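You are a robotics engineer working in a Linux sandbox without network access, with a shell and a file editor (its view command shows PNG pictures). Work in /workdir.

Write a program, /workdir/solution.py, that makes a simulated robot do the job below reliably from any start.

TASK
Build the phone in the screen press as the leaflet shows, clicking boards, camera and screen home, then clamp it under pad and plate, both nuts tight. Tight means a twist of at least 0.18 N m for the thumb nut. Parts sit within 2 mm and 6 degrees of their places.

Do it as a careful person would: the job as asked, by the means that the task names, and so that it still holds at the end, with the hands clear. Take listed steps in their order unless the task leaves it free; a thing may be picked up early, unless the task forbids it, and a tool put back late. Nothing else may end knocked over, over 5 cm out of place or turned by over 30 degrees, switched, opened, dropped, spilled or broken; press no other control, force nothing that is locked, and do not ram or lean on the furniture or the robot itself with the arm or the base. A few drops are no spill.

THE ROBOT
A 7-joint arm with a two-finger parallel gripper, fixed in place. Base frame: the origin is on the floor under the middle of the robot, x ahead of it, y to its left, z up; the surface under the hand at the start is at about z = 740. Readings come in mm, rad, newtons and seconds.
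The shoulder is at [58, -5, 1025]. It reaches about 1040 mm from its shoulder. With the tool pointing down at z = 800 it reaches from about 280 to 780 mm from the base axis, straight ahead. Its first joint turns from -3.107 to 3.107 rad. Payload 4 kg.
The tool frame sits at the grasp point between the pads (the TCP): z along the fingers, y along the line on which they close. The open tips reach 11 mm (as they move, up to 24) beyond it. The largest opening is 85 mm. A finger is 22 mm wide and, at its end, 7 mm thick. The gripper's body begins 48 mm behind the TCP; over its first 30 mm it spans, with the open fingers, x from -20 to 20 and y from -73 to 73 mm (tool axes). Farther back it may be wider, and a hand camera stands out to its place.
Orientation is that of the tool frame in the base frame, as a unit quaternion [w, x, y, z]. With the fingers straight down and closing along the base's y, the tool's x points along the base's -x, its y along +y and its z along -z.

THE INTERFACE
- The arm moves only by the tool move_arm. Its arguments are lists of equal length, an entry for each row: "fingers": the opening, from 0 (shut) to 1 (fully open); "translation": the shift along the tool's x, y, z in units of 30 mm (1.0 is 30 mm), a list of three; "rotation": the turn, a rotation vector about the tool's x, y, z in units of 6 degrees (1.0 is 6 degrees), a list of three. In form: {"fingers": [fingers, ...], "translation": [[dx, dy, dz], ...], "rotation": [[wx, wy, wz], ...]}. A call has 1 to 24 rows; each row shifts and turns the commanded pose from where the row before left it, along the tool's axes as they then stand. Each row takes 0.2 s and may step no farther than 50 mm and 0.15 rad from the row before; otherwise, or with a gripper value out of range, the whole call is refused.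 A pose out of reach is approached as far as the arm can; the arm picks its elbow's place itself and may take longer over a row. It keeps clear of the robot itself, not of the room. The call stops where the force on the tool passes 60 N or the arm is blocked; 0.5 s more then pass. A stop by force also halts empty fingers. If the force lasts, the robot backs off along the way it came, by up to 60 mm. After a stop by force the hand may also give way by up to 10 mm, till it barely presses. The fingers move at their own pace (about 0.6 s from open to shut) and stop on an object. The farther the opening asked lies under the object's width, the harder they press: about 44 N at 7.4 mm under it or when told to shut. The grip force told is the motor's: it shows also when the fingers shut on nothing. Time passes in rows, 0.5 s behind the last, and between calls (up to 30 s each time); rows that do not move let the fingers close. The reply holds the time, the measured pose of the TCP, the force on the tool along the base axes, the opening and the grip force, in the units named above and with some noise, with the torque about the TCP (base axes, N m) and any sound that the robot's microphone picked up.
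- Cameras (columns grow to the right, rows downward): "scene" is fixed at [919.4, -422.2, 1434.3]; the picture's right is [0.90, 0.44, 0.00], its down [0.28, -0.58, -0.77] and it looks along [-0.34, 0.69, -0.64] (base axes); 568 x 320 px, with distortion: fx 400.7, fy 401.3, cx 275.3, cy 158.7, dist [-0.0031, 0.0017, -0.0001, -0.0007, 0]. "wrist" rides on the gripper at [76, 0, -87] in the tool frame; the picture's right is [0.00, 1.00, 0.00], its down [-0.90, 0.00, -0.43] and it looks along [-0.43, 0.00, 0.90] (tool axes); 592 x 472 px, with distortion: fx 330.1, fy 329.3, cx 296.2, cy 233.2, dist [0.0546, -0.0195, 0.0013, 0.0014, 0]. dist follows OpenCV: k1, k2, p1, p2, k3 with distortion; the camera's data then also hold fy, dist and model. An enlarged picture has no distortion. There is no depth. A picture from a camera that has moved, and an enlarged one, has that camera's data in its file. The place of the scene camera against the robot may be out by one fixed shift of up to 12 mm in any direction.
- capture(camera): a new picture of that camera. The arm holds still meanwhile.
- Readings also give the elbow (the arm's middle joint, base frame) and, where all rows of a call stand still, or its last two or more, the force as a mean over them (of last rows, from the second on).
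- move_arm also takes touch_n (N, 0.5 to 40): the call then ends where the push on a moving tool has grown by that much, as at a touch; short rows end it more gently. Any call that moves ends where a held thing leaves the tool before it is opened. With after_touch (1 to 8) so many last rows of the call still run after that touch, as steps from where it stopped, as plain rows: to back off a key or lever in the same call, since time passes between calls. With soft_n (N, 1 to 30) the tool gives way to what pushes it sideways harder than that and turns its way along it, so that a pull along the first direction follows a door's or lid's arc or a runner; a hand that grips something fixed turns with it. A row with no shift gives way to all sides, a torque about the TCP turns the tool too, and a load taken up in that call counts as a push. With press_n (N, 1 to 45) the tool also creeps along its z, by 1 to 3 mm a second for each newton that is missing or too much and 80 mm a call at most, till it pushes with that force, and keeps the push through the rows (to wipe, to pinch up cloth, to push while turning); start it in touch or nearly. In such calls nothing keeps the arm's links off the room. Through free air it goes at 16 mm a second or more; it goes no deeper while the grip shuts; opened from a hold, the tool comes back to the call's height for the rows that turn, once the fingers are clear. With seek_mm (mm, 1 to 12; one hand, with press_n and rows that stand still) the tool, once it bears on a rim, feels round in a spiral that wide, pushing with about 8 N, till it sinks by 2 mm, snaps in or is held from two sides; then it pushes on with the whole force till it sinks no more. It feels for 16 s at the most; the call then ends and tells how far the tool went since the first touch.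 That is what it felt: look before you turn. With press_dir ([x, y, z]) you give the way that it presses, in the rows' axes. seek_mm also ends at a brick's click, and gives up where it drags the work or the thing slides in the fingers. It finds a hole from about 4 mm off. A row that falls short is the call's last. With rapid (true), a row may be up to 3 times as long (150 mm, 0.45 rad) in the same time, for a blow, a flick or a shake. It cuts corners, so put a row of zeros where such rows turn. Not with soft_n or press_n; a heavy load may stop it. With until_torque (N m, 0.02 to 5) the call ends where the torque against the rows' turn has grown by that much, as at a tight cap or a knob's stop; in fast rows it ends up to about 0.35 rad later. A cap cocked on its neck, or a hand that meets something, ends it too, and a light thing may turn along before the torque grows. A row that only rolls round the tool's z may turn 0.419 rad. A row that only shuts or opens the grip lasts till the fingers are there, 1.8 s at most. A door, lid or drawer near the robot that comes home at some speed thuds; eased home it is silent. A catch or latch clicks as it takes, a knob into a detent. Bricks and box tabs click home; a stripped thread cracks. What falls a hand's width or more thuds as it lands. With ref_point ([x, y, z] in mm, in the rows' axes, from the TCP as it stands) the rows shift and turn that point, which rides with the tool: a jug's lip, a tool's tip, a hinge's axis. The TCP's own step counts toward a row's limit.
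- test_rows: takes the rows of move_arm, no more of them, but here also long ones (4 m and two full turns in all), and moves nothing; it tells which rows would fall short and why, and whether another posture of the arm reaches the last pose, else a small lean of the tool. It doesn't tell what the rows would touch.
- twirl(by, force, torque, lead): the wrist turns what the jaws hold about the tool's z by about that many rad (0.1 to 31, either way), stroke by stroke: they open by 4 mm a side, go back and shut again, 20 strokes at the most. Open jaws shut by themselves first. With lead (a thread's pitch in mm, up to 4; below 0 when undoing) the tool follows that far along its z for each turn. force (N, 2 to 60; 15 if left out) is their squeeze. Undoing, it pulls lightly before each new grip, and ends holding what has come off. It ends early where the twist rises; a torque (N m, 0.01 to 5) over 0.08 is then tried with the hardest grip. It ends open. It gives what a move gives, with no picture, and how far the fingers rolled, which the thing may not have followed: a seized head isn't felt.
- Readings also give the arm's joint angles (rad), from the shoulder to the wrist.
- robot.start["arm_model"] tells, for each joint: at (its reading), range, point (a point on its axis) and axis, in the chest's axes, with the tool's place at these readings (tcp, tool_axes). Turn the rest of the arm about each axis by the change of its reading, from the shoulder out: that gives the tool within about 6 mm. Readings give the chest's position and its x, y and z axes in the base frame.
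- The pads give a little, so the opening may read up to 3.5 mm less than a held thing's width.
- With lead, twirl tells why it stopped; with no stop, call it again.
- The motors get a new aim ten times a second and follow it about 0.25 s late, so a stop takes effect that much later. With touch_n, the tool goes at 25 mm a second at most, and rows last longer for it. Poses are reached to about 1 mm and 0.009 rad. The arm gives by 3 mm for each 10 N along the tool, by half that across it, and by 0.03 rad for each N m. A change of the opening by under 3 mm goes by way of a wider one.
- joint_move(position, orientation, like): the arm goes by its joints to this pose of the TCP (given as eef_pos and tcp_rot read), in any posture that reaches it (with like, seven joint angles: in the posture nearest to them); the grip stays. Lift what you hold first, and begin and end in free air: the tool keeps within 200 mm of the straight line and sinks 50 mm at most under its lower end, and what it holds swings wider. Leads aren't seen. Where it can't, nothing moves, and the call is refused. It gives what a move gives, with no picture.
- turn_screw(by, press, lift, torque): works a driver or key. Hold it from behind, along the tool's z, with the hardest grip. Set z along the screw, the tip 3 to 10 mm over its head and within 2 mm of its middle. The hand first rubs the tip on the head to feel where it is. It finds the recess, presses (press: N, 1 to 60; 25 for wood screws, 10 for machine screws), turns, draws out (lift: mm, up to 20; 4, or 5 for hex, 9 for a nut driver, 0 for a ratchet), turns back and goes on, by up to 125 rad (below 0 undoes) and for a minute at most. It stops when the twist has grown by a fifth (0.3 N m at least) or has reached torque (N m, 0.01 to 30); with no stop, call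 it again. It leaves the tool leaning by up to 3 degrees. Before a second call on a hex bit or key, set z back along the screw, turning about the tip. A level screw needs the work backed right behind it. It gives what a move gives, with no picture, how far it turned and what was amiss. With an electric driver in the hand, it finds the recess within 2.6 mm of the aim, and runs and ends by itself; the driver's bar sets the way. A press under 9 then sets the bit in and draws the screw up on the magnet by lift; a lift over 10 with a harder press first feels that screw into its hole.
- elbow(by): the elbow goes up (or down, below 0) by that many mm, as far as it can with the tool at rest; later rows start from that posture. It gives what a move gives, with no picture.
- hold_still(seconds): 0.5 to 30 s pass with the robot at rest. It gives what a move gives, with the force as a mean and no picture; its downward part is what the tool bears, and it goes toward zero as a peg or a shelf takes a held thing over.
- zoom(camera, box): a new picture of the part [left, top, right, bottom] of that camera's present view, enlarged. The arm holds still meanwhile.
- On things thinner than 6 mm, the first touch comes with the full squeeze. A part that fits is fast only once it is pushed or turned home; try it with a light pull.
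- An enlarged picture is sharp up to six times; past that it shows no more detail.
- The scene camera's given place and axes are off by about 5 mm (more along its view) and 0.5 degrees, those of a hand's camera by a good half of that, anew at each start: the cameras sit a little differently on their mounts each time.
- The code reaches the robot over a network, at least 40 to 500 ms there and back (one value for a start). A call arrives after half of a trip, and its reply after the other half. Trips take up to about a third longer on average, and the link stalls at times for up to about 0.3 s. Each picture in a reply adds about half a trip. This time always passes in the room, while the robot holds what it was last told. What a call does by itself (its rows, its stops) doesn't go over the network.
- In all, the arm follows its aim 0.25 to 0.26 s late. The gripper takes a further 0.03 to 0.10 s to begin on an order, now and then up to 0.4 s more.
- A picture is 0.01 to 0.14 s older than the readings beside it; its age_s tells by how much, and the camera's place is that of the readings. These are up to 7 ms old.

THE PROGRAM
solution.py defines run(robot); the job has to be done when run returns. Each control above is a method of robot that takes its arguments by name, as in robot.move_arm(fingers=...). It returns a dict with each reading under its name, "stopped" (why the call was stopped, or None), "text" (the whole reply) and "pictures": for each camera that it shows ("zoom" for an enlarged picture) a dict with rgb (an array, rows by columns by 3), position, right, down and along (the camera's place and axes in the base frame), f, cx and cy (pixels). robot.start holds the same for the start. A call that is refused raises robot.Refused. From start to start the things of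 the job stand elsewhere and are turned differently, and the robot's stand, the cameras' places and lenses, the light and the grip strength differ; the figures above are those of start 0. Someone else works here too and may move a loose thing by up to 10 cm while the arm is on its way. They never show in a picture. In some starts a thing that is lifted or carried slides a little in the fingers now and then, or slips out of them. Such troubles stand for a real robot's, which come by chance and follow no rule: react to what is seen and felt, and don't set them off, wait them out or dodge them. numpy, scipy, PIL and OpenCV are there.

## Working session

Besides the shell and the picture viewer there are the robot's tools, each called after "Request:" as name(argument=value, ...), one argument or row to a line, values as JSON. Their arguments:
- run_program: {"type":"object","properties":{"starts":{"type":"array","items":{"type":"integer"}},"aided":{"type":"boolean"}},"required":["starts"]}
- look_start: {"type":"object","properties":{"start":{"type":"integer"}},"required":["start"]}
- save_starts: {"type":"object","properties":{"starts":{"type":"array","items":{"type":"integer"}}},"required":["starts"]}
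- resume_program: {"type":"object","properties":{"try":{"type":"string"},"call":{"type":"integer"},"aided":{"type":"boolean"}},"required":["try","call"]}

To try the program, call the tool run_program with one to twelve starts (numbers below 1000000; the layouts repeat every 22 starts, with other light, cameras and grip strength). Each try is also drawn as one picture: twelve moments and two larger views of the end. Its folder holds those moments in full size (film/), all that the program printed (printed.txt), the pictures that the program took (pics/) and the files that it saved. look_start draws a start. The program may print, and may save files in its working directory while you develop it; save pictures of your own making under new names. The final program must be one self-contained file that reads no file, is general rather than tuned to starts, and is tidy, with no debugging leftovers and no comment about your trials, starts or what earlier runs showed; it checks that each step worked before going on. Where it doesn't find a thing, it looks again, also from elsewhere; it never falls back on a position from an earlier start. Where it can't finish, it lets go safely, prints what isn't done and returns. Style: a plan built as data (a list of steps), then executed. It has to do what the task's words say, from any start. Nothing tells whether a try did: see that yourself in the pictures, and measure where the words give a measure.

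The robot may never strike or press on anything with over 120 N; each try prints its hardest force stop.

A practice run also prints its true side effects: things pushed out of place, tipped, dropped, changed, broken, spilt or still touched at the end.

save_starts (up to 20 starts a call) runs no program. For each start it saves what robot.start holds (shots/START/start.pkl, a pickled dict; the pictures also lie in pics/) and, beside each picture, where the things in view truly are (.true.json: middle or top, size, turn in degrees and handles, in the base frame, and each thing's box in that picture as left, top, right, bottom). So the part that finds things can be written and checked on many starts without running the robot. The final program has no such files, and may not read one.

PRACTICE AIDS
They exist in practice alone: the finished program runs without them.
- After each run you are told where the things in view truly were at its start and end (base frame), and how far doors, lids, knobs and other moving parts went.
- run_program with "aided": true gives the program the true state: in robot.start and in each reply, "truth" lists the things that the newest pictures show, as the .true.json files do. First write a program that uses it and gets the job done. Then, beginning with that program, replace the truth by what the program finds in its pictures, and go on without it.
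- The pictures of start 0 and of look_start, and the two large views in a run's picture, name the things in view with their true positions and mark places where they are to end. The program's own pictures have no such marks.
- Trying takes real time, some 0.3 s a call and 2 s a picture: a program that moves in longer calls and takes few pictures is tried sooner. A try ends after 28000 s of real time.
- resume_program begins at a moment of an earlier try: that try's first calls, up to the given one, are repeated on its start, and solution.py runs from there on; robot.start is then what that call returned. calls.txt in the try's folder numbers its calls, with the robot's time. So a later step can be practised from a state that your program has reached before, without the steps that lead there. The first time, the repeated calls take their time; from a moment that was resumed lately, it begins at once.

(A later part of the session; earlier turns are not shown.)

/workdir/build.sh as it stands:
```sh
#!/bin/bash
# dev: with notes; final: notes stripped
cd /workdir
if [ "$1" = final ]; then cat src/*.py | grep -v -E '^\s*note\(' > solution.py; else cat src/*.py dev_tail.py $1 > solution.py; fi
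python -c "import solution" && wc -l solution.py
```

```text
truly, at the end (base frame, mm): phone housing middle [577.0, 414.0, 769.0], turned -45.0 degrees; card reader middle [614.0, 405.0, 771.0], turned -45.0 degrees; loudspeaker middle [637.0, 241.0, 756.0], turned -45.0 degrees; vibration motor middle [672.0, 205.0, 756.0], turned -45.0 degrees; phone battery middle [425.0, 550.0, 758.0], turned -61.0 degrees; foam pad middle [813.0, 204.0, 749.0], turned -140.0 degrees; pressure plate middle [485.0, 322.0, 757.0], turned -45.0 degrees; main board middle [601.0, 378.0, 771.0], turned -46.0 degrees; charging board middle [651.0, 301.0, 749.0], turned -45.0 degrees; selfie camera middle [628.0, 392.0, 771.0], turned -45.0 degrees; new screen middle [405.0, 532.0, 753.0], turned -45.0 degrees; thumb nut middle [853.0, 345.0, 748.0], turned -103.0 degrees; thumb nut middle [717.0, 347.0, 754.0], turned 46.0 degrees; blue job board middle [548.0, 385.0, 746.0], turned -45.0 degrees; screen press middle [576.0, 414.0, 773.0], turned -45.0 degrees; screen leaflet middle [711.0, 635.0, 873.0], turned -43.0 degrees
1.1 tilt 1.72 err [ 0.8 -0.6 -0.6] yaw -0 tilt 0/180
  aside charging board to [134.  12.   6.] yaw 0.0 tilt 0.0
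  pick charging board q 0.86 moved [ 0.39  0.64 -0.  ] skew 0.0 slant 0.0 cost 0.0
   closed 21.7 20.2 [-0.36 -0.   -0.1 ] [-0.16 -0.18  0.06]
  look charging board q 0.71 err [-0.2  0.1 -1. ] yaw 0 tilt 5/180 side
       level q 0.75 dz 0.48 tilt 4.84 err [ 0.2 -0.1 -0.6] yaw -0 tilt 0/180
  aside charging board to [134.  12.   6.] yaw 0.0 tilt 0.0
  pick charging board q 0.78 moved [0.71 0.33 0.  ] skew 0.0 slant 0.0 cost 0.0
   closed 21.9 20.2 [-0.73  0.    0.39] [-0.1   0.17 -0.04]
  look charging board q 0.68 err [ 0.1 -0.2 -1.2] yaw -0 tilt 1/180 side
       level q 0.7 dz 0.68 tilt 1.37 err [ 0.4 -0.3 -0.6] yaw -0 tilt 0/180
  aside charging board to [134.  12.   6.] yaw 0.0 tilt 0.0
  pick charging board q 0.82 moved [ 0.53  0.41 -0.  ] skew 0.0 slant 0.0 cost 0.0
   closed 22.1 20.1 [-0.27 -0.   -0.4 ] [-0.06 -0.29  0.16]
  look charging board q 0.7 err [ 0.8  0.5 -1.4] yaw 0 tilt 1/180 side
       level q 0.71 dz 0.8 tilt 1.26 err [ 1.   0.3 -0.6] yaw 0 tilt 0/180
  aside charging board to [134.  12.   6.] yaw 0.0 tilt 0.0
  pick charging board q 0.76 moved [-0.17 -0.15 -0.  ] skew 0.0 slant 0.0 cost 0.0
   closed 21.5 21.0 [-0.51  0.    0.2 ] [ 0.04  0.08 -0.1 ]
  look charging board q 0.72 err [ 0.6 -0.3 -1.4] yaw 1 tilt 1/180 side
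       level q 0.71 dz 0.85 tilt 0.67 err [ 0.9 -0.4 -0.6] yaw 0 tilt 0/180
  aside charging board to [134.  12.   6.] yaw 0.0 tilt 0.0
  pick charging board q 0.66 moved [-0.26  0.08 -0.  ] skew 0.0 slant 0.0 cost 0.0
   closed 21.6 20.5 [-0.02 -0.    0.39] [ 0.36  0.12 -0.09]
  look charging board q 0.62 err [-0.1  0.  -1.3] yaw 0 tilt 1/180 side
       level q 0.67 dz 0.69 tilt 1.35 err [ 0.2  0.  -0.6] yaw 0 tilt 0/180
  aside charging board to [134.  12.   6.] yaw 0.0 tilt 0.0
  pick charging board q 0.74 moved [ 0.29  0.36 -0.  ] skew 0.0 slant 0.0 cost 0.0
   closed 21.5 20.1 [-0.2 -0.   0.4] [ 0.11  0.01 -0.05]
  look charging board q 0.73 err [ 0.1  0.6 -1.3] yaw 0 tilt 1/180 side
       level q 0.73 dz 0.78 tilt 1.38 err [ 0.5  0.6 -0.6] yaw 0 tilt 0/180
seat (charging board): the charging board does not come to lie in a way that suits
  review press q 0.73 [ 0.08 -0.    0.    0.    0.   -0.03]
Not done: seat (charging board), seat (motor), seat (speaker), seat (battery), seat (screen), seat (pad), seat (plate), run down (nut 1), run down (nut 2), tighten, check clips
t=3019 calls=1747 pics=319

start 94: the program ran to its end; ended at 2725 s after 1370 calls; force stops 0; side effects: none; picture: runs/025_start94/film.png
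truly, at the start (base frame, mm): phone housing middle [502.0, 559.0, 749.0], turned -45.0 degrees; card reader middle [686.0, 113.0, 756.0], turned -45.0 degrees; loudspeaker middle [672.0, 205.0, 756.0], turned -45.0 degrees; vibration motor middle [707.0, 170.0, 756.0], turned -45.0 degrees; phone battery middle [356.0, 349.0, 746.0], turned 109.0 degrees; foam pad middle [854.0, 256.0, 750.0], turned -137.0 degrees; pressure plate middle [520.0, 286.0, 757.0], turned -45.0 degrees; main board middle [490.0, 612.0, 754.0], turned -74.0 degrees; charging board middle [615.0, 184.0, 756.0], turned -45.0 degrees; selfie camera middle [651.0, 148.0, 756.0], turned -45.0 degrees; new screen middle [440.0, 496.0, 753.0], turned -45.0 degrees; thumb nut middle [709.0, 17.0, 752.0], turned -166.0 degrees; thumb nut middle [672.0, 455.0, 754.0], turned 1.0 degrees; blue job board middle [583.0, 350.0, 746.0], turned -45.0 degrees; screen press middle [612.0, 378.0, 773.0], turned -45.0 degrees
truly, at the end (base frame, mm): phone housing middle [611.0, 378.0, 769.0], turned -45.0 degrees; card reader middle [686.0, 113.0, 756.0], turned -45.0 degrees; loudspeaker middle [672.0, 205.0, 756.0], turned -45.0 degrees; vibration motor middle [707.0, 170.0, 756.0], turned -45.0 degrees; phone battery middle [356.0, 349.0, 746.0], turned 109.0 degrees; foam pad middle [854.0, 256.0, 750.0], turned -137.0 degrees; pressure plate middle [520.0, 286.0, 757.0], turned -45.0 degrees; main board middle [695.0, 258.0, 749.0], turned -135.0 degrees; charging board middle [615.0, 184.0, 756.0], turned -45.0 degrees; selfie camera middle [651.0, 148.0, 756.0], turned -45.0 degrees; new screen middle [440.0, 496.0, 753.0], turned -45.0 degrees; thumb nut middle [709.0, 17.0, 752.0], turned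 -166.0 degrees; thumb nut middle [673.0, 455.0, 754.0], turned 1.0 degrees; blue job board middle [583.0, 350.0, 746.0], turned -45.0 degrees; screen press middle [612.0, 378.0, 773.0], turned -45.0 degrees; screen leaflet middle [776.0, 551.0, 873.0], turned -45.0 degrees
t 0.0 cost 0.0
   closed 38.8 22.3 [-0.21 -0.    0.13] [-0.29 -0.02 -0.09]
    ! 1259 stopped in row 3: the held thing left the tool; the commanded pose is now the measured one
seat (main board): the arm was stopped on its way: stopped in row 3: the held thing left the tool; the commanded pose is now the measured one
  review press q 0.82 [ 0.15  0.17 -0.   -0.   -0.    0.  ]
== seat (main board) t=2561 calls=1265 pics=295
  look main board q 0.63 err [-0.2  0.3 -0.8] yaw 0 tilt 1/180 side
       level q 0.7 dz 0.28 tilt 1.03 err [-0.1  0.4 -0.5] yaw -0 tilt 0/180
  aside main board to [146.  12.   6.] yaw -90.0 tilt 0.0
  pick main board q 0.51 moved [-0.52 -0.75 -0.  ] skew 0.0 slant 0.0 cost 0.0
   closed 39.0 22.9 [-0.47 -0.    0.23] [0.08 0.3  0.13]
  look main board q 0.62 err [-1.   0.4 -1.3] yaw -0 tilt 2/180 side
       level q 0.71 dz 0.77 tilt 1.67 err [-0.4  0.5 -0.5] yaw -0 tilt 0/180
  aside main board to [146.  12.   6.] yaw -90.0 tilt 0.0
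  pick main board q 0.5 moved [-0.57 -0.62 -0.  ] skew 0.0 slant 0.0 cost 0.0
   closed 38.7 23.1 [-0.63  0.    0.43] [-0.02  0.15  0.02]
  look main board q 0.63 err [-1.1 -0.1 -1.6] yaw 0 tilt 2/180 side
       level q 0.57 dz 1.11 tilt 2.09 err [-0.4  0.1 -0.5] yaw -0 tilt 0/180
  aside main board to [146.  12.   6.] yaw -90.0 tilt 0.0
  pick main board q 0.57 moved [ 0.09 -1.16  0.  ] skew 0.0 slant 0.0 cost 0.0
   closed 38.4 22.6 [-0.91 -0.    0.13] [ 0.12 -0.14  0.4 ]
  look main board q 0.63 err [-0.7  0.1 -1.1] yaw 0 tilt 1/180 side
       level q 0.67 dz 0.57 tilt 0.77 err [-0.4  0.  -0.5] yaw -0 tilt 0/180
  aside main board to [146.  12.   6.] yaw -90.0 tilt 0.0
  pick main board q 0.54 moved [-0.48 -0.43 -0.  ] skew 0.0 slant 0.0 cost 0.0
   closed 39.0 22.1 [-0.37  0.    0.33] [0.36 0.09 0.3 ]
  look main board q 0.64 err [-1.1 -0.2 -1.5] yaw 0 tilt 1/180 side
       level q 0.68 dz 0.97 tilt 1.29 err [-0.5 -0.  -0.5] yaw 0 tilt 0/180
  aside main board to [146.  12.   6.] yaw -90.0 tilt 0.0
  pick main board q 0.54 moved [-0.56 -0.47 -0.  ] skew 0.0 slant 0.0 cost 0.0
   closed 38.9 22.7 [0.77 0.   0.82] [-0.04  0.06  0.13]
seat (main board): the main board is not in the fingers
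  review press q 0.67 [ 0.25  0.07  0.    0.   -0.    0.01]
Not done: seat (main board), seat (card reader), seat (camera), seat (charging board), seat (motor), seat (speaker), seat (battery), seat (screen), seat (pad), seat (plate), run down (nut 1), run down (nut 2), tighten, check clips
t=2725 calls=1370 pics=312

start 95: the program ran to its end; ended at 4153 s after 2747 calls; force stops 0; side effects: none; picture: runs/025_start95/film.png
truly, at the start (base frame, mm): phone housing middle [396.0, 594.0, 749.0], turned -45.0 degrees; card reader middle [580.0, 148.0, 756.0], turned -45.0 degrees; loudspeaker middle [566.0, 240.0, 756.0], turned -45.0 degrees; vibration motor middle [601.0, 205.0, 756.0], turned -45.0 degrees; phone battery middle [374.0, 262.0, 746.0], turned 48.0 degrees; foam pad middle [562.0, 64.0, 744.0], turned 138.0 degrees; pressure plate middle [414.0, 322.0, 757.0], turned -45.0 degrees; main board middle [447.0, 580.0, 754.0], turned 22.0 degrees; charging board middle [509.0, 219.0, 756.0], turned -45.0 degrees; selfie camera middle [544.0, 184.0, 756.0], turned -45.0 degrees; new screen middle [334.0, 532.0, 753.0], turned -45.0 degrees; thumb nut middle [564.0, 494.0, 754.0], turned 113.0 degrees; thumb nut middle [707.0, 142.0, 748.0], turned -94.0 degrees
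truly, at the end (base frame, mm): phone housing middle [505.0, 413.0, 769.0], turned -45.0 degrees; foam pad middle [505.0, 412.0, 780.0], turned 135.0 degrees; pressure plate middle [505.0, 412.0, 791.0], turned -45.0 degrees; new screen middle [505.0, 413.0, 774.0], turned -45.0 degrees; thumb nut middle [562.0, 354.0, 799.0], turned -123.0 degrees; thumb nut middle [447.0, 470.0, 806.0], turned 98.0 degrees; blue job board middle [477.0, 385.0, 746.0], turned -45.0 degrees; screen press middle [505.0, 412.0, 773.0], turned -45.0 degrees; screen leaflet middle [673.0, 633.0, 873.0], turned -57.0 degrees
: pop
   wring [-0.02 -0.01  0.01  0.01  0.02  0.    0.   -0.02] [25.3 25.3 25.3 25.3 25.3 25.3 25.3 25.3 25.3] 91 88
    ! 2502 heard: snap
    ! 2508 heard: pop
   wring [-0.01 -0.01 -0.01  0.01  0.    0.02 -0.01 -0.03] [26.7 26.7 26.7 26.7 26.7 26.7 26.7 26.7 26.7] 92 89
    ! 2517 heard: snap
    ! 2534 heard: pop
    ! 2536 heard: snap
    ! 2537 heard: pop
   wring [-0.02  0.02 -0.03 -0.02 -0.03 -0.01  0.   -0.03] [26.7 26.7 26.7 26.5 26.5 26.5 26.5 26.5 26.5] 94 91
    ! 2543 heard: snap
    ! 2555 heard: pop
    ! 2563 heard: snap
   wring [-0.01 -0.03  0.   -0.01  0.01  0.01  0.    0.  ] [24.8 24.8 24.8 24.8 24.8 24.8 24.8 24.8 24.8] 96 92
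    ! 2570 heard: pop
    ! 2576 heard: snap
    ! 2577 heard: pop
   wring [-0.02  0.03  0.01 -0.02 -0.02 -0.01 -0.04  0.04] [26.7 26.7 26.7 26.7 26.7 26.7 26.7 26.7 26.7] 97 94
    ! 2579 heard: snap
    ! 2585 heard: pop
    ! 2586 heard: snap
    ! 2588 heard: pop
   wring [ 0.01  0.02 -0.02  0.01 -0.01  0.    0.01 -0.02] [26.5 26.5 26.5 26.5 26.5 26.5 26.5 26.5 26.5] 99 96
    ! 2594 heard: snap
    ! 2606 heard: pop
   wring [ 0.02  0.01 -0.01 -0.01  0.03  0.02 -0.01  0.01] [25.2 25.2 25.2 25.2 25.2 25.2 24.9 24.9 24.9] 100 97
    ! 2614 heard: snap
    ! 2631 heard: pop
    ! 2633 heard: snap
    ! 2634 heard: pop
   wring [ 0.    0.02 -0.03  0.01  0.01  0.02  0.01  0.01] [26.9 26.9 26.9 26.9 26.9 26.9 26.9 26.9 26.9] 102 99
    ! 2640 heard: snap
    ! 2651 heard: pop
   wring [-0.03  0.02  0.   -0.01 -0.01 -0.01 -0.03  0.01] [26.7 26.7 26.7 26.7 26.7 26.7 26.7 26.7 26.7] 103 100
    ! 2660 heard: snap
    ! 2671 heard: pop
    ! 2672 heard: snap
    ! 2674 heard: pop
    ! 2675 heard: snap
    ! 2676 heard: pop
   wring [ 0.02  0.    0.    0.   -0.01 -0.02 -0.01  0.02] [25.2 25.2 25.2 25.2 25.2 25.2 25.2 25.2 25.2] 106 103
    ! 2680 heard: snap
    ! 2698 heard: pop
    ! 2699 heard: snap
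    ! 2701 heard: pop
    ! 2702 heard: snap
   wring [ 0.04 -0.02 -0.03 -0.01  0.03  0.02 -0.03  0.01] [27. 27. 27. 27. 27. 27. 27. 27. 27.] 109 105
    ! 2713 heard: pop
   wring [-0.01  0.04  0.01 -0.02 -0.03  0.02  0.    0.01] [27. 27. 27. 27. 27. 27. 27. 27. 27.] 109 106
    ! 2722 heard: snap
    ! 2728 heard: pop
   wring [ 0.01 -0.05  0.    0.01 -0.02 -0.02  0.   -0.02] [24.8 24.8 24.8 24.8 24.8 24.8 24.8 24.8 24.8] 110 107
    ! 2737 heard: snap
tighten: the nuts do not come tight on the plate
  review press q 0.4 [-0.03 -0.05  0.    0.    0.   -0.01]
Not done: tighten, check clips
t=4153 calls=2747 pics=273

start 96: the program ran to its end; ended at 1899 s after 1256 calls; force stops 0; side effects: none; picture: runs/025_start96/film.png
truly, at the start (base frame, mm): phone housing middle [248.0, 370.0, 743.0], turned -44.0 degrees; card reader middle [615.0, 113.0, 756.0], turned -45.0 degrees; loudspeaker middle [601.0, 205.0, 756.0], turned -45.0 degrees; vibration motor middle [636.0, 170.0, 756.0], turned -45.0 degrees; phone battery middle [273.0, 545.0, 749.0], turned -66.0 degrees; foam pad middle [697.0, 280.0, 750.0], turned 83.0 degrees; pressure plate middle [449.0, 286.0, 757.0], turned -45.0 degrees; main board middle [364.0, 420.0, 753.0], turned -59.0 degrees; charging board middle [544.0, 184.0, 756.0], turned -45.0 degrees; selfie camera middle [580.0, 148.0, 756.0], turned -45.0 degrees; new screen middle [370.0, 496.0, 753.0], turned -45.0 degrees; thumb nut middle [814.0, 306.0, 748.0], turned -99.0 degrees; thumb nut middle [481.0, 137.0, 748.0], turned -174.0 degrees; blue job board middle [513.0, 350.0, 746.0], turned -45.0 degrees; screen press middle [541.0, 378.0, 773.0], turned -45.0 degrees
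truly, at the end (base frame, mm): phone housing middle [540.0, 380.0, 769.0], turned -45.0 degrees; foam pad middle [540.0, 380.0, 780.0], turned 134.0 degrees; pressure plate middle [540.0, 380.0, 788.0], turned -45.0 degrees; new screen middle [540.0, 380.0, 773.0], turned -45.0 degrees; thumb nut middle [598.0, 321.0, 800.0], turned 122.0 degrees; thumb nut middle [482.0, 437.0, 800.0], turned 77.0 degrees; blue job board middle [512.0, 350.0, 746.0], turned -45.0 degrees; screen press middle [540.0, 379.0, 773.0], turned -45.0 degrees; screen leaflet middle [704.0, 605.0, 873.0], turned -40.0 degrees
.28 -0.04] slack 0.8 [-0.1 -0.8 -0.1]
   twirl 15.71 fingers rolled: 15.708 | strokes: 6
   nut on stud q 0.67 [81.38 -0.07  3.85] 0.5 err [-0.5 -0.   1. ] yaw 0 tilt 0/0
   twirl 12.23 fingers rolled: 12.235 | strokes: 5
   nut on stud q 0.62 [81.67 -0.13  1.36] 0.09 err [-0.4 -0.2 -0.5] yaw 0 tilt 0/0
== tighten t=1347 calls=846 pics=190
  review press q 0.41 [-0.15  0.19  0.    0.    0.   -0.05]
   nut heights [1.65 1.55]
   twirl 9.14 fingers rolled: 9.146 | strokes: 4
   twirl 8.51 fingers rolled: 8.517 | strokes: 4
   nut heights [0.2  0.05]
   wring [ 0.   -0.09  0.   -0.01  0.   -0.01 -0.04  0.  ] [26.5 26.5 26.5 26.5 26.5 26.5 26.5 26.5 26.5] 4 0
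   wring [-0.05  0.    0.01  0.03  0.04 -0.01  0.02  0.03] [26.8 26.8 26.8 26.8 26.8 26.8 26.8 26.8 26.8] 4 0
   wring [-0.03 -0.02  0.03  0.05  0.01  0.02  0.02  0.02] [26.8 26.8 26.8 26.8 26.8 26.8 26.8 26.8 26.8] 4 0
   wring [0.03 0.04 0.04 0.02 0.11 0.03 0.04 0.06] [26.4 26.4 26.4 26.4 26.4 26.4 26.4 26.4 26.4] 4 0
   wring [0.11 0.07 0.09 0.14 0.08 0.04 0.12 0.15] [25.8 25.1 25.1 25.1 25.1 25.1 25.1 25.1 25.1] 4 0
   wring [0.11 0.09 0.11 0.09 0.15 0.18 0.15 0.2 ] [25.4 24.7 24.7 24.7 24.7 25.3 25.3 25.3 25.3] 4 0
   wring [-0.09  0.28  0.2   0.22  0.22  0.19  0.24  0.2 ] [26.5 25.9 25.3 25.3 25.3 25.3 25.3 25.3 25.3] 4 0
   wring [-0.07  0.3   0.26  0.35  0.33  0.23  0.13  0.05] [26.2 25.5 25.3 25.3 25.3 25.7 27.1 27.1 27.1] 4 0
  review press q 0.2 [-1.2  -0.48  0.   -0.    0.    0.03]
  review press q 0.6 [-0.45  0.31 -0.    0.   -0.   -0.19]
   wring [-0.08  0.28  0.31  0.19  0.16  0.15  0.08 -0.11] [26.3 25.7 25.1 25.1 26.3 26.8 26.8 26.5 25.7] 4 0
  review press q 0.39 [-0.12  0.01  0.    0.    0.   -0.02]
   wring [0.15 0.12 0.03 0.   0.38 0.19 0.17 0.13] [26.6 26.6 26.6 26.3 25.2 25.6 26.5 27.  27. ] 4 0
  review press q 0.38 [-0.09 -0.05  0.   -0.   -0.    0.01]
   wring [ 0.   -0.16  0.18  0.14  0.24  0.05 -0.01 -0.01] [26.7 26.3 25.8 25.5 25.9 27.  27.  27.  25.9] 4 0
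  review press q 0.45 [-0.14  0.06 -0.    0.   -0.    0.02]
   wring [ 0.23  0.14  0.05 -0.13  0.32  0.22  0.24  0.12] [26.3 26.6 26.6 26.4 25.9 25.1 26.4 26.9 26.9] 4 0
  review press q 0.45 [ 0.08 -0.12  0.    0.    0.   -0.06]
   wring [-0.02 -0.12  0.25  0.16  0.24  0.14  0.12  0.19] [26.7 26.7 26.  24.7 25.5 25.5 26.4 26.7 26.7] 4 0
  review press q 0.47 [-0.25  0.45  0.   -0.    0.   -0.06]
   nut heights [-0.25 -0.3 ]
== check clips t=1894 calls=1253 pics=206
The phone is built and clamped.
t=1899 calls=1256 pics=206

start 97: the program ran to its end; ended at 887 s after 731 calls; force stops 0; side effects: none; picture: runs/025_start97/film.png
truly, at the start (base frame, mm): phone housing middle [502.0, 417.0, 749.0], turned -45.0 degrees; card reader middle [686.0, -28.0, 756.0], turned -45.0 degrees; loudspeaker middle [672.0, 64.0, 756.0], turned -45.0 degrees; vibration motor middle [707.0, 28.0, 756.0], turned -45.0 degrees; phone battery middle [342.0, 392.0, 749.0], turned 8.0 degrees; foam pad middle [806.0, 120.0, 750.0], turned -45.0 degrees; pressure plate middle [520.0, 145.0, 757.0], turned -45.0 degrees; main board middle [481.0, 401.0, 753.0], turned 57.0 degrees; charging board middle [615.0, 42.0, 756.0], turned -45.0 degrees; selfie camera middle [651.0, 7.0, 756.0], turned -45.0 degrees; new screen middle [440.0, 355.0, 753.0], turned -45.0 degrees; thumb nut middle [871.0, 49.0, 751.0], turned 56.0 degrees; thumb nut middle [822.0, -56.0, 748.0], turned 166.0 degrees; blue job board middle [583.0, 209.0, 746.0], turned -45.0 degrees; screen press middle [612.0, 237.0, 773.0], turned -45.0 degrees
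truly, at the end (base frame, mm): phone housing middle [608.0, 235.0, 774.0], turned -45.0 degrees; card reader middle [686.0, -28.0, 756.0], turned -45.0 degrees; loudspeaker middle [672.0, 64.0, 756.0], turned -45.0 degrees; vibration motor middle [707.0, 28.0, 756.0], turned -45.0 degrees; phone battery middle [342.0, 392.0, 749.0], turned 8.0 degrees; foam pad middle [806.0, 120.0, 750.0], turned -45.0 degrees; pressure plate middle [520.0, 145.0, 757.0], turned -45.0 degrees; main board middle [611.0, 249.0, 769.0], turned 60.0 degrees; charging board middle [615.0, 42.0, 756.0], turned -45.0 degrees; selfie camera middle [651.0, 7.0, 756.0], turned -45.0 degrees; new screen middle [440.0, 355.0, 753.0], turned -45.0 degrees; thumb nut middle [871.0, 48.0, 751.0], turned 58.0 degrees; thumb nut middle [822.0, -56.0, 748.0], turned 166.0 degrees; blue job board middle [583.0, 209.0, 746.0], turned -45.0 degrees; screen press middle [612.0, 237.0, 773.0], turned -45.0 degrees; screen leaflet middle [829.0, 396.0, 873.0], turned -40.0 degrees
k 0
   down [-0.18 -0.07  4.79] slack 1.0 [-0.9 -0.5  0.3]
   ring [ 0.9  -0.23  4.69] [-0.1 -0.1  3.4]
   ring [1.61 0.48 4.59] [-0.4  0.8  2.8]
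   touch [1.46 0.92 4.7 ] [-0.32 -0.28  3.47] 0
   rub [-1.46  0.08  4.8 ] [0.3 0.5 3.5] 0
   rub [-1.   -1.01  4.7 ] [-0.7 -0.4  2.3] 0
   push [-0.68 -0.76  4.2 ] [-0.52 -0.45  7.91] 0
seat (housing): the housing does not lie flat in its place
  review press q 0.45 [ 0.04 -0.35  0.   -0.    0.   -0.  ]
== seat (housing) t=772 calls=642 pics=202
  look housing q 0.81 err [-1.3 -0.2 -0.2] yaw 0 tilt 0/0 
       level q 0.8 dz -0.01 tilt 0.25 err [-1.3 -0.2 -0.2] yaw 0 tilt 0/0
  pick housing q 0.86 moved [ 0.14 -0.13  0.  ] skew 0.0 slant 0.0 cost 0.0
   closed 59.9 15.6 [0.35 0.   0.18] [-0.03  0.05  0.  ]
   gauge q 0.83 [ 1.3  -0.37 -0.05 -0.07 -0.06 -0.21] err [-0.8  0.5 -0. ] yaw 0 tilt 0/0
   base press q 0.66 [ 0.07  0.28 -0.01] lack 0
   down [0.12 0.39 4.86] slack 1.0 [-0.3 -0.2  1. ]
   ring [0.39 1.42 4.56] [1.3 0.3 2.7]
   ring [0.64 1.37 4.57] [ 1.2 -0.1  3.2]
   touch [ 1.05 -0.05  4.9 ] [0.21 0.21 3.  ] 0
   rub [0.15 0.45 4.6 ] [-0.3  1.3  4.5] 0
   rub [-0.47  0.01  4.7 ] [ 0.1 -0.5  4.3] 0
   push [-0.2   0.44  4.4 ] [ 0.64 -0.51  7.86] 0
seat (housing): the housing does not lie flat in its place
  review press q 0.41 [0.07 0.16 0.   0.   0.   0.01]
== seat (housing) t=825 calls=682 pics=209
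  look housing q 0.79 err [-0.4 -0.2  0.1] yaw -0 tilt 0/0 
       level q 0.76 dz -0.32 tilt 0.17 err [-0.4 -0.2 -0.2] yaw -0 tilt 0/0
  pick housing q 0.84 moved [0.08 0.23 0.  ] skew 0.0 slant 0.0 cost 0.0
   closed 59.9 15.9 [0.35 0.   0.39] [-0.06 -0.04  0.25]
   gauge q 0.83 [ 0.66 -0.37  0.16  0.13  0.2   0.16] err [-0.5  0.5  0.5] yaw -0 tilt 0/0
   base press q 0.81 [-0.11  0.24 -0.04] lack 0
   down [-0.    0.18  4.55] slack 1.0 [-1.4 -0.2 -0.1]
   ring [ 0.72 -0.9   4.55] [ 1.  -0.3  2.9]
   ring [0.52 0.87 4.25] [ 0.7 -0.4  4.5]
   touch [0.27 0.54 4.6 ] [0.61 0.11 3.1 ] 0
   rub [-2.15 -0.09  4.8 ] [-0.3 -0.2  3.3] 0
   rub [-1.85 -1.09  4.8 ] [-0.5 -0.4  4.4] 0
   push [-0.93 -0.74  4.4 ] [-0.55 -0.31  8.16] 0
seat (housing): the housing does not lie flat in its place
  review press q 0.47 [-0.22 -0.13 -0.    0.   -0.   -0.  ]
Not done: seat (housing), seat (main board), seat (card reader), seat (camera), seat (charging board), seat (motor), seat (speaker), seat (battery), seat (screen), seat (pad), seat (plate), run down (nut 1), run down (nut 2), tighten, check clips
t=886 calls=731 pics=216
```

```bash
cd /workdir; ./build.sh; grep -n -v -E "level q|review press" runs/025_start97/printed.txt | sed -n '18,75p' | cut -c1-170
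```

```text
2368 solution.py
28:  look pad q 0.82 err [-0.8 -0.1 -0.8] yaw 0 tilt 0/0 
30:  look nut 1 q 0.0 err [-6.3  3.4  8.1] yaw 0 tilt 0/0 
31:  look nut 1 q 0.69 err [-0.7 -0.6  0.1] yaw 0 tilt 49/50 
32:  look nut 2 q 0.0 err [-6.3  3.4  8.1] yaw 0 tilt 0/0 
33:  look nut 2 q 0.0 err [-48.6  55.4  -0.8] yaw 0 tilt 0/50 
34:  comb nut 2 [(0.65, array([380., 378., 770.])), (0.65, array([202., 284., 748.])), (0.64, array([ 88., 402., 748.])), (0.62, array([368., 415., 748.]))]
35:  look nut 2 q 0.13 err [-507.   346.5   14.1] yaw 0 tilt 93/50 
36:  look nut 2 q 0.0 err [-620.1  340.3    8.1] yaw 0 tilt 0/0 
37:  look nut 2 q 0.0 err [-782.7  352.9    5.1] yaw 0 tilt 0/50 
38:  look nut 2 q 0.17 err [-508.9  359.3   23.2] yaw 0 tilt 92/50 
39:  comb nut 2 [(0.69, array([370., 421., 748.])), (0.68, array([377., 394., 748.])), (0.65, array([365., 404., 748.])), (0.61, array([381., 411., 748.]))]
40:  look nut 2 q 0.17 err [-509.3  359.5   21.7] yaw 0 tilt 92/50 
41:  look nut 2 q 0.14 err [-508.4  350.3    6. ] yaw 0 tilt 95/50 
42:  look nut 2 q 0.15 err [-510.4  356.1   27.2] yaw 0 tilt 94/50 
43:  look nut 2 q 0.19 err [-508.   357.6   20.4] yaw 0 tilt 67/50 
44:  comb nut 2 [(0.71, array([373., 379., 748.])), (0.68, array([367., 395., 748.])), (0.68, array([374., 384., 770.])), (0.68, array([369., 414., 748.]))]
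45:  look nut 2 q 0.11 err [-508.9  346.7    8.6] yaw 0 tilt 95/50 
46:  look nut 2 q 0.16 err [-509.4  353.8   25.7] yaw 0 tilt 89/50 
47:  look nut 2 q 0.12 err [-509.6  347.8   15.9] yaw 0 tilt 69/50 
48:  look nut 2 q 0.16 err [-508.4  357.3   20.8] yaw 0 tilt 63/50 
49:  comb nut 2 [(0.71, array([369., 409., 748.])), (0.69, array([377., 396., 748.])), (0.67, array([378., 421., 748.])), (0.62, array([387., 385., 748.]))]
50:  look nut 2 q 0.18 err [-508.2  357.4   21.4] yaw 0 tilt 59/50 
51:  look nut 2 q 0.14 err [-507.8  352.    17.3] yaw 0 tilt 92/50 
52:  look nut 2 q 0.18 err [-507.7  359.6   21.6] yaw 0 tilt 74/50 
53:  look nut 2 q 0.1 err [-508.2  342.1  -10.6] yaw 0 tilt 96/50 
54:  comb nut 2 [(0.49, array([382., 111., 748.])), (0.46, array([373., 122., 748.])), (0.46, array([393., 121., 748.])), (0.44, array([365., 136., 748.]))]
55:  look nut 2 q 0.0 err [-439.6  166.6    8.1] yaw 0 tilt 0/0 
56:  look nut 2 q 0.0 err [-449.2  178.2    8.1] yaw 0 tilt 0/0 
57:  look nut 2 q 0.0 err [-429.   177.2    8.1] yaw 0 tilt 0/0 
58:  look nut 2 q 0.0 err [-456.6  192.     8.1] yaw 0 tilt 0/0 
59:  comb nut 2 [(0.39, array([581., 201., 770.])), (0.39, array([575., 193., 748.])), (0.38, array([589., 189., 770.])), (0.36, array([566., 208., 770.]))]
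60:  look nut 2 q 0.0 err [-290.   152.3   27.1] yaw 0 tilt 0/50 
61:  look nut 2 q 0.0 err [-296.4  143.8    5.1] yaw 0 tilt 0/50 
62:  look nut 2 q 0.0 err [-281.5  139.6   27.1] yaw 0 tilt 0/50 
63:  look nut 2 q 0.0 err [-304.9  158.7   27.1] yaw 0 tilt 0/50 
64:  comb nut 2 [(0.56, array([707.,  28., 748.])), (0.54, array([719.,  25., 770.])), (0.48, array([722.,  22., 748.])), (0.47, array([708.,  36., 770.]))]
65:  look nut 2 q 0.0 err [-115.    84.2    8.1] yaw 0 tilt 0/0 
66:  look nut 2 q 0.0 err [-103.3   81.    30.1] yaw 0 tilt 0/0 
67:  look nut 2 q 0.0 err [-100.1   77.9    8.1] yaw 0 tilt 0/0 
68:  look nut 2 q 0.0 err [-113.9   91.6   30.1] yaw 0 tilt 0/0 
69:  comb nut 2 [(0.75, array([845.,  99., 748.])), (0.75, array([825.,  79., 748.])), (0.73, array([784., 162., 748.])), (0.73, array([762., 143., 748.]))]
70:  look nut 2 q 0.0 err [-46.2  54.2  -0.3] yaw 0 tilt 0/50 
71:  look nut 2 q 0.0 err [-48.3  49.8  -1.6] yaw 0 tilt 25/50 
72:  look nut 2 q 0.0 err [-83.6  91.1   0.1] yaw 0 tilt 25/50 
73:  look nut 2 q 0.0 err [-88.6  90.8  -6.1] yaw 0 tilt 0/50 
74:  comb nut 2 [(0.8, array([819., -55., 748.])), (0.67, array([828., -67., 748.])), (0.63, array([808., -45., 748.])), (0.63, array([808., -66., 748.]))]
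75:  look nut 2 q 0.0 err [-3.5  0.5  8.1] yaw 0 tilt 0/0 
76:  look nut 2 q 0.0 err [  6.1 -11.1   8.1] yaw 0 tilt 0/0 
77:  look nut 2 q 0.66 err [-0.9 -0.1  0.2] yaw 0 tilt 1/0 
78:  look nut 2 q 0.0 err [-0.9 -0.1  0.2] yaw 0 tilt 1/0 
79:  look nut 2 q 0.41 err [-0.5  2.4  0.6] yaw 0 tilt 20/0 
80:  look nut 2 q 0.0 err [-0.5  2.4  0.6] yaw 0 tilt 20/0 
81:  comb nut 2 [(0.96, array([822., -58., 748.])), (0.91, array([873.,  48., 748.])), (0.77, array([874.,  49., 770.])), (0.77, array([833., -48., 748.]))]
82:  look nut 2 q 0.0 err [ 0.  -2.3  8.1] yaw 0 tilt 0/0 
83:  look nut 2 q 0.73 err [-0.8 -0.4  0.4] yaw 0 tilt 49/50 
84:  look nut 2 q 0.72 err [-0.6 -0.5  0.1] yaw 0 tilt 50/50 
85:  look nut 2 q 0.0 err [10.6  8.3  8.1] yaw 0 tilt 0/0 
86:== seat (housing) t=363 calls=314 pics=148
```

```bash
cd /workdir; grep -n -v -E "level q|review press" runs/025_start91/printed.txt | sed -n '/seat (charging/,$p' | head -60 | cut -c1-170
```

```text
99:== seat (charging board) t=426 calls=325 pics=78
100:  look charging board q 0.71 err [ 0.5 -0.8 -0.4] yaw 0 tilt 1/0 
102:  pick charging board q 0.75 moved [-0.44 -0.04 -0.  ] skew 0.0 slant 0.0 cost 1.34
103:   closed 21.4 10.2 [0.16 0.   0.1 ] [ 0.02 -0.02  0.19]
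104:   gauge q 0.79 [-0.96 -0.02  0.13 -0.17 -1.02 -0.27] err [-0.4 -0.7 -0.9] yaw 0 tilt 1/0
105:   base housing q 0.48 [-0.52 -0.19 -0.01] lack 0.4
106:   down [-0.32  0.92  0.5 ] slack 1.85 [0.5 0.  1.4]
107:    ! 349 heard: snap | stopped in row 1: the force on the tool changed by as much as was asked; the commanded pose now lies on the row's line, as far along as the to
108:   touch [-0.16 -0.32  0.4 ] [-0.1   0.19  4.41] 3
109:   push [ 0.02 -0.26  0.3 ] [-0.3  -0.69  7.93] 3
111:   check charging board q 0.7 [0.04 0.01]
112:== seat (motor) t=471 calls=360 pics=85
113:  look motor q 0.83 err [ 0.3 -0.8 -0.1] yaw 0 tilt 2/0 
115:  pick motor q 0.85 moved [-0.29 -0.22 -0.  ] skew 0.0 slant 0.0 cost 2.1
116:   closed 19.4 13.2 [-0.53  0.   -0.51] [-0.19 -0.16  0.26]
117:    ! let go in row 9 of 17 z 82
118:seat (motor): the arm was stopped on its way: dropped on purpose
120:== seat (motor) t=494 calls=379 pics=90
121:  look motor q 0.01 err [ 8.5 52.9 12.2] yaw -51 tilt 10/160 
122:  look motor q 0.03 err [ 4.4 58.  -8. ] yaw -3 tilt 46/160 
123:  comb motor [(0.5, array([612., 206., 766.])), (0.48, array([612., 206., 766.])), (0.38, array([612., 206., 766.])), (0.31, array([612., 207., 768.]))]
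124:  look motor q 0.79 err [ 0.2 -0.6 -0.7] yaw -0 tilt 22/160 side
125:  look battery q 0.85 err [ 0.5 -0.1 -0.5] yaw 0 tilt 0/0 
127:  aside battery to [146.  24.   6.] yaw 180.0 tilt 0.0
128:  pick battery q 0.96 moved [-0.64 -0.14  0.  ] skew 0.0 slant 0.0 cost 0.0
129:   closed 54.8 11.8 [0.83 0.   0.18] [-0.08  0.01  0.11]
130:  look battery q 0.88 err [ 0.2 -0.4 -0.5] yaw 0 tilt 0/0 
132:  look motor q 0.77 err [ 0.3 -0.7 -0.8] yaw -1 tilt 22/160 side
133:  look battery q 0.91 err [ 0.3 -0.5 -0.7] yaw 0 tilt 0/0 
135:  aside battery to [146.  24.   6.] yaw 180.0 tilt 0.0
136:  pick battery q 0.96 moved [-0.61  0.   -0.  ] skew 0.0 slant 0.0 cost 0.0
137:   closed 54.8 11.1 [ 0.31 -0.    0.48] [0.19 0.25 0.23]
138:  look battery q 0.85 err [ 0.2 -0.6 -0.6] yaw -0 tilt 0/0 
140:  look motor q 0.63 err [ 0.7 -0.3  0. ] yaw -0 tilt 22/160 side
141:  drag motor 8 270
142:  look motor q 0.58 err [ 0.3 -0.3 -0.4] yaw -2 tilt 19/166 side
143:  look motor q 0.69 err [ 0.3 -0.3 -0.4] yaw -0 tilt 15/166 side
144:  aside motor to [207.84  13.25  16.43] yaw -30.0 tilt 93.0
145:  pick motor q 0.63 moved [-1.1   0.19  0.  ] skew 0.0 slant 35.26 cost 0.54
146:   closed 12.4 11.6 [-0.15 -0.    0.05] [ 0.06 -0.21  0.19]
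147:    ! let go in row 6 of 18 z 74
148:seat (motor): the arm was stopped on its way: dropped on purpose
150:== seat (motor) t=736 calls=488 pics=119
151:  look motor q 0.88 err [ 0.4 -0.4  0.4] yaw 1 tilt 22/22 
152:  look battery q 0.92 err [-0.  -0.7 -0.3] yaw -0 tilt 1/0 
154:  look motor q 0.88 err [ 0.5 -0.4  0.3] yaw 0 tilt 21/22 
155:seat (motor): there is no way to grip the motor
157:== seat (motor) t=769 calls=505 pics=127
158:  look motor q 0.85 err [ 0.5 -0.3  0.1] yaw 0 tilt 21/22 
159:  look battery q 0.85 err [-0.  -0.6 -0.4] yaw -0 tilt 0/0 
161:  look motor q 0.83 err [ 0.2 -0.6 -0.6] yaw 0 tilt 21/22 
162:seat (motor): there is no way to grip the motor
164:== seat (motor) t=802 calls=522 pics=135
165:  look motor q 0.87 err [ 0.1 -0.4 -0.5] yaw -0 tilt 21/22 
166:  look battery q 0.91 err [ 0.  -0.6 -0.5] yaw -0 tilt 0/0 
168:  look motor q 0.83 err [ 0.4 -0.3  0.1] yaw 0 tilt 21/22 
169:seat (motor): there is no way to grip the motor
171:== seat (motor) t=837 calls=539 pics=143
172:  look motor q 0.85 err [ 0.3 -0.4 -0.4] yaw 0 tilt 21/22 
173:  look battery q 0.89 err [ 0.  -0.8 -0.6] yaw -0 tilt 0/0 
```

```bash
cd /workdir; grep -n -v -E "level q|review press" runs/025_start93/printed.txt | sed -n '/seat (charging/,$p' | head -34 | cut -c1-170; echo; grep -n -v -E "level q|review press" runs/025_start94/printed.txt | sed -n '/seat (main/,$p' | head -40 | cut -c1-170
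```

```text
97:== seat (charging board) t=493 calls=341 pics=81
98:  look charging board q 0.69 err [ 0.5 -0.2 -0.3] yaw 0 tilt 1/0 
100:  pick charging board q 0.8 moved [ 0.11  0.04 -0.  ] skew 0.0 slant 0.0 cost 1.34
101:   closed 21.9 20.5 [ 0.31  0.   -0.39] [ 0.01 -0.07  0.03]
102:    ! let go in row 6 of 10 z 56
103:seat (charging board): the arm was stopped on its way: dropped on purpose
105:== seat (charging board) t=527 calls=364 pics=86
106:  look charging board q 0.04 err [-48.6 124.1  32.9] yaw 18 tilt 43/180 side
107:  look charging board q 0.15 err [-36.1 115.7  28.8] yaw 98 tilt 52/180 
108:  comb charging board [(0.48, array([584., 283., 745.])), (0.39, array([584., 283., 745.])), (0.18, array([608., 334., 773.])), (0.18, array([546., 450., 760.]))]
109:  look charging board q 0.58 err [-0.2 -0.  -0.8] yaw 1 tilt 5/180 side
111:  aside charging board to [138.   4.   6.] yaw -90.0 tilt 0.0
112:  pick charging board q 0.6 moved [-0.37  0.74  0.  ] skew 0.0 slant 0.0 cost 0.0
113:   closed 19.4 24.0 [0.37 0.   0.4 ] [ 0.08 -0.16  0.1 ]
114:  look charging board q 0.77 err [-0.2 -0.1 -1.6] yaw 0 tilt 1/180 side
116:  aside charging board to [134.   8.   6.] yaw 0.0 tilt 0.0
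117:  pick charging board q 0.77 moved [-0.51 -0.32  0.  ] skew 0.0 slant 0.0 cost 0.0
118:   closed 21.3 20.4 [-0.45  0.    0.29] [ 0.08 -0.1   0.08]
119:  look charging board q 0.71 err [ 0.3  0.3 -1.4] yaw 0 tilt 5/180 side
121:  aside charging board to [134.   8.   6.] yaw 0.0 tilt 0.0
122:  pick charging board q 0.77 moved [0.89 0.25 0.  ] skew 0.0 slant 10.35 cost 1.5
123:   closed 22.1 20.9 [-0.57 -0.    0.24] [ 0.07 -0.03  0.24]
124:  look charging board q 0.73 err [ 0.1 -0.3 -1.1] yaw 0 tilt 4/180 side
126:  aside charging board to [134.   8.   6.] yaw 0.0 tilt 0.0
127:  pick charging board q 0.71 moved [-0.4  -0.07 -0.  ] skew 0.0 slant 0.0 cost 0.0
128:   closed 21.6 20.1 [-0.02 -0.    0.6 ] [-0.05 -0.35  1.31]
129:  look charging board q 0.7 err [ 0.3  0.2 -1. ] yaw 0 tilt 1/180 side
131:  aside charging board to [134.   8.   6.] yaw 0.0 tilt 0.0
132:  pick charging board q 0.84 moved [ 0.68  0.45 -0.  ] skew 0.0 slant 0.0 cost 0.0
133:   closed 21.8 20.5 [-0.04  0.   -0.01] [ 0.3  -0.09  0.24]
134:  look charging board q 0.71 err [ 0.1 -0.4 -1.3] yaw 0 tilt 4/180 side
136:  aside charging board to [134.   8.   6.] yaw 0.0 tilt 0.0
137:  pick charging board q 0.9 moved [ 0.28  0.63 -0.  ] skew 0.0 slant 0.0 cost 0.0
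138:   closed 22.0 21.0 [ 0.35  0.   -0.01] [ 0.03 -0.18 -0.03]

56:== seat (main board) t=251 calls=185 pics=54
57:  look main board q 0.83 err [ 0.1  0.6 -0.2] yaw -0 tilt 1/0 
59:  pick main board q 0.65 moved [ 0.1  -0.11  0.  ] skew 0.0 slant 0.0 cost 0.0
60:   closed 35.1 22.9 [ 0.09 -0.   -0.02] [-0.15 -0.09 -0.01]
61:    ! 199 stopped in row 13: the held thing left the tool; the commanded pose is now the measured one
62:seat (main board): the arm was stopped on its way: stopped in row 13: the held thing left the tool; the commanded pose is now the measured one
64:== seat (main board) t=278 calls=205 pics=59
65:  look main board q 0.62 err [0.1 0.5 0.9] yaw -1 tilt 3/180 side
66:  look main board q 0.65 err [-0.8  0.  -1.2] yaw 1 tilt 2/180 side
68:  aside main board to [146.  12.   6.] yaw -90.0 tilt 0.0
69:  pick main board q 0.63 moved [ 0.1  -0.02  0.  ] skew 0.0 slant 0.0 cost 0.0
70:   closed 35.3 23.6 [ 0.5  -0.    0.18] [ 0.08 -0.32  0.29]
71:  look main board q 0.56 err [-0.2  0.1 -1. ] yaw 0 tilt 1/180 side
72:  look main board q 0.62 err [ 0.7  0.5 -0. ] yaw -1 tilt 5/180 side
74:  aside main board to [146.  12.   6.] yaw -90.0 tilt 0.0
75:  pick main board q 0.5 moved [-0.27 -0.42  0.  ] skew 0.0 slant 11.41 cost 1.5
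76:   closed 29.2 0.1 [ 0.8  -0.    2.09] [0.63 0.63 1.82]
77:seat (main board): the main board is not in the fingers
79:== seat (main board) t=381 calls=248 pics=71
80:  look main board q 0.56 err [-1.1  0.7 -1.4] yaw -0 tilt 1/180 side
81:  look main board q 0.6 err [0.  1.4 0.1] yaw -1 tilt 6/180 side
82:  comb main board [(0.39, array([692., 253., 745.])), (0.13, array([664., 345., 766.])), (0.13, array([664., 345., 766.])), (0.07, array([691., 258., 752.]))]
83:  look main board q 0.67 err [-1.2  0.6 -1.6] yaw 0 tilt 2/180 side
84:  look main board q 0.0 err [-24.6 103.2  39.3] yaw -13 tilt 57/180 side
85:  look main board q 0.0 err [-13.3 103.4  35.6] yaw 3 tilt 22/180 side
86:  look main board q 0.68 err [-1.1  0.5 -1.6] yaw -0 tilt 1/180 side
87:  comb main board [(0.5, array([692., 253., 745.])), (0.38, array([692., 253., 745.])), (0.29, array([692., 253., 745.])), (0.14, array([621., 329., 764.]))]
88:  look main board q 0.7 err [-1.   0.7 -1.1] yaw -0 tilt 1/180 side
89:  look main board q 0.69 err [-0.9  0.9 -1.3] yaw -0 tilt 1/180 side
90:  look main board q 0.62 err [-0.9  0.7 -1.3] yaw 0 tilt 2/180 side
91:  look main board q 0.47 err [-59.8  79.9  25.7] yaw -84 tilt 21/180 
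92:  aside main board to [146.  12.   6.] yaw 90.0 tilt 0.0
93:  pick main board q 0.12 moved [-0.85  0.55  0.  ] skew 0.0 slant 15.43 cost 2.4
94:seat (main board): the main board is no longer where it was seen
96:== seat (main board) t=579 calls=305 pics=98
97:  look main board q 0.0 err [-58.   90.2  22. ] yaw 89 tilt 2/180 side
98:  look main board q 0.01 err [-33.1 106.2  84.8] yaw 37 tilt 60/180 
99:  comb main board [(0.53, array([692., 254., 747.])), (0.14, array([663., 344., 767.])), (0.14, array([660., 369., 765.])), (0.13, array([557., 393., 771.]))]
100:  look main board q 0.7 err [-1.   0.9 -1.2] yaw -0 tilt 1/180 side
101:  look main board q 0.0 err [-11.4 107.1  38.4] yaw 1 tilt 41/180 side
```

```bash
cd /workdir; grep -n -v -E "level q|review press" runs/025_start95/printed.txt | sed -n '/seat (plate/,$p' | head -75 | cut -c1-170
```

```text
237:== seat (plate) t=1228 calls=799 pics=213
238:  look plate q 0.87 err [-1.1 -0.5 -0.3] yaw 0 tilt 2/0 
240:  pick plate q 0.82 moved [ 0.39 -0.07 -0.  ] skew 0.0 slant 0.0 cost 0.0
241:   closed 48.1 17.7 [-0.34  0.    0.22] [0.4  0.34 0.09]
242:   gauge q 0.92 [ 0.93 -0.66 -0.08  0.29 -0.19 -0.12] err [-0.3  0.1 -0.3] yaw -0 tilt 0/0
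243:   base press q 0.38 [0.25 0.23 0.06] lack 0
244:   down [0.6  0.31 2.48] slack 1.5 [0.8 0.3 0.1]
245:   ring [0.5  0.47 1.28] [-0.3 -0.1  0.1]
246:   align [0.08 0.27 2.38] [ 2.6  0.7 -2.4]
248:   check plate q 0.74 [-0.64 -0.59]
249:== run down (nut 1) t=1284 calls=839 pics=220
250:  look nut 1 q 0.67 err [-0.8 -0.5  0.1] yaw 0 tilt 0/0 
252:  pick nut 1 q 0.77 moved [0.03 0.11 0.  ] skew 0.0 slant 0.0 cost 0.0
253:   closed 26.7 18.4 [ 0.18  0.   -0.13] [-0.05  0.02 -0.01]
254:    ! 853 stopped in row 8: the held thing left the tool; the commanded pose is now the measured one
255:run down (nut 1): the arm was stopped on its way: stopped in row 8: the held thing left the tool; the commanded pose is now the measured one
257:== run down (nut 1) t=1313 calls=859 pics=225
258:  look nut 1 q 0.59 err [-0.9 -0.5 -0.3] yaw 0 tilt 177/180 
259:  look nut 1 q 0.64 err [-0.3 -0.8 -5.7] yaw 0 tilt 1/180 
261:  pick nut 1 q 0.69 moved [-0.18  0.25  0.  ] skew 0.0 slant 0.0 cost 0.0
262:   closed 27.1 19.6 [-0.19 -0.   -0.13] [ 0.06 -0.18  0.03]
263:   gauge q 0.48 [ 1.51 -0.04  0.3  -0.17  0.3  -0.02] err [-1.  -0.9 -7. ] yaw 0 tilt 0/178
264:   base press q 0.53 [-0.46 -0.13  0.08] lack 0
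265:   down [ 0.45  1.17 -3.  ] slack 0.8 [-0.6  0.1 -0.6]
266:   twirl 15.71 fingers rolled: 12.566 | strokes: 5 | stopped: the grip shut on nothing
267:   nut on stud q 0.34 [-81.06  -0.38   0.72] 1.17 err [-0.5 -0.6  0.8] yaw 0 tilt 1/180
268:== run down (nut 2) t=1419 calls=888 pics=234
269:  look nut 2 q 0.55 err [-1.4  0.1 -0. ] yaw 0 tilt 1/0 
271:  pick nut 2 q 0.77 moved [-0.06 -0.13  0.  ] skew 0.0 slant 0.0 cost 0.0
272:   closed 26.7 19.2 [-0.1  -0.   -0.43] [-0.16  0.01 -0.09]
273:   gauge q 0.75 [ 1.24 -0.51  0.12 -0.02 -0.48 -0.03] err [-1.1 -0.4  0.2] yaw 0 tilt 1/1
274:   base press q 0.57 [-0.31  0.04 -0.02] lack 0
275:   down [-0.37 -0.37 -0.22] slack 0.8 [ 1.   0.2 -0.8]
276:   twirl 15.71 fingers rolled: 15.708 | strokes: 6
277:   nut on stud q 0.65 [81.93  0.2   3.87] 0.12 err [-1.2 -0.7  1. ] yaw 0 tilt 0/0
278:   twirl 12.39 fingers rolled: 12.392 | strokes: 5
279:   nut on stud q 0.65 [82.16  0.16  1.88] 0.28 err [-1.1  0.2 -0. ] yaw 0 tilt 0/0
280:== tighten t=1594 calls=930 pics=243
282:   nut heights [-0.2  1.6]
283:   twirl 10.03 fingers rolled: 10.036 | strokes: 5
284:    ! 983 heard: pop | stopped in row 1: the force on the tool changed by as much as was asked; the commanded pose now lies on the row's line, as far along as the too
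285:    ! 991 heard: snap | stopped in row 1: the force on the tool changed by as much as was asked; the commanded pose now lies on the row's line, as far along as the to
286:    ! 992 heard: pop
287:    ! 999 heard: snap | stopped in row 1: the force on the tool changed by as much as was asked; the commanded pose now lies on the row's line, as far along as the to
288:   nut heights [-0.11 -0.01]
289:    ! 1022 heard: pop
290:    ! 1026 heard: snap
291:    ! 1030 heard: pop
292:   wring [-0.02  0.02 -0.02  0.    0.04  0.02 -0.01 -0.03] [25.3 25.3 25.3 25.3 25.3 25.3 25.3 25.3 25.3] 7 4
293:    ! 1031 heard: snap
294:   wring [0.03 0.   0.01 0.04 0.02 0.   0.01 0.03] [26.  26.  25.8 25.8 25.8 25.8 25.8 25.8 25.8] 8 4
295:    ! 1059 heard: pop
296:    ! 1063 heard: snap
297:    ! 1065 heard: pop
298:   wring [-0.01  0.01 -0.02 -0.03  0.01 -0.02 -0.01  0.01] [26.8 26.8 26.8 26.8 26.8 26.8 26.8 26.8 26.8] 9 6
299:    ! 1081 heard: snap
300:   wring [0.03 0.03 0.02 0.06 0.   0.   0.01 0.04] [24.7 24.7 24.7 24.7 24.7 24.7 24.7 24.7 24.7] 10 6
301:    ! 1111 heard: pop
302:   wring [ 0.02  0.01  0.01 -0.02 -0.01  0.    0.02  0.  ] [27.  27.  26.5 26.5 26.5 26.5 26.5 26.5 26.5] 10 7
303:    ! 1117 heard: snap
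304:   wring [-0.01 -0.04 -0.01 -0.05  0.02  0.01 -0.04  0.  ] [26.8 26.8 26.8 26.8 26.8 26.8 26.8 25.9 24.6] 11 7
305:    ! 1153 heard: pop
306:    ! 1154 heard: snap
307:    ! 1155 heard: pop
308:    ! 1158 heard: snap
309:    ! 1159 heard: pop
310:   wring [ 0.02 -0.02 -0.02  0.   -0.02  0.02  0.    0.02] [24.8 24.8 24.8 24.8 24.8 24.8 24.8 24.8 24.8] 13 10
311:    ! 1162 heard: snap
312:   wring [ 0.02  0.02  0.03  0.02 -0.03 -0.01  0.02  0.02] [26.9 26.9 26.9 26.9 26.9 26.1 24.7 24.7 24.7] 14 10
313:    ! 1198 heard: pop
314:    ! 1199 heard: snap
315:    ! 1201 heard: pop
316:    ! 1202 heard: snap
317:    ! 1203 heard: pop
318:    ! 1205 heard: snap
```

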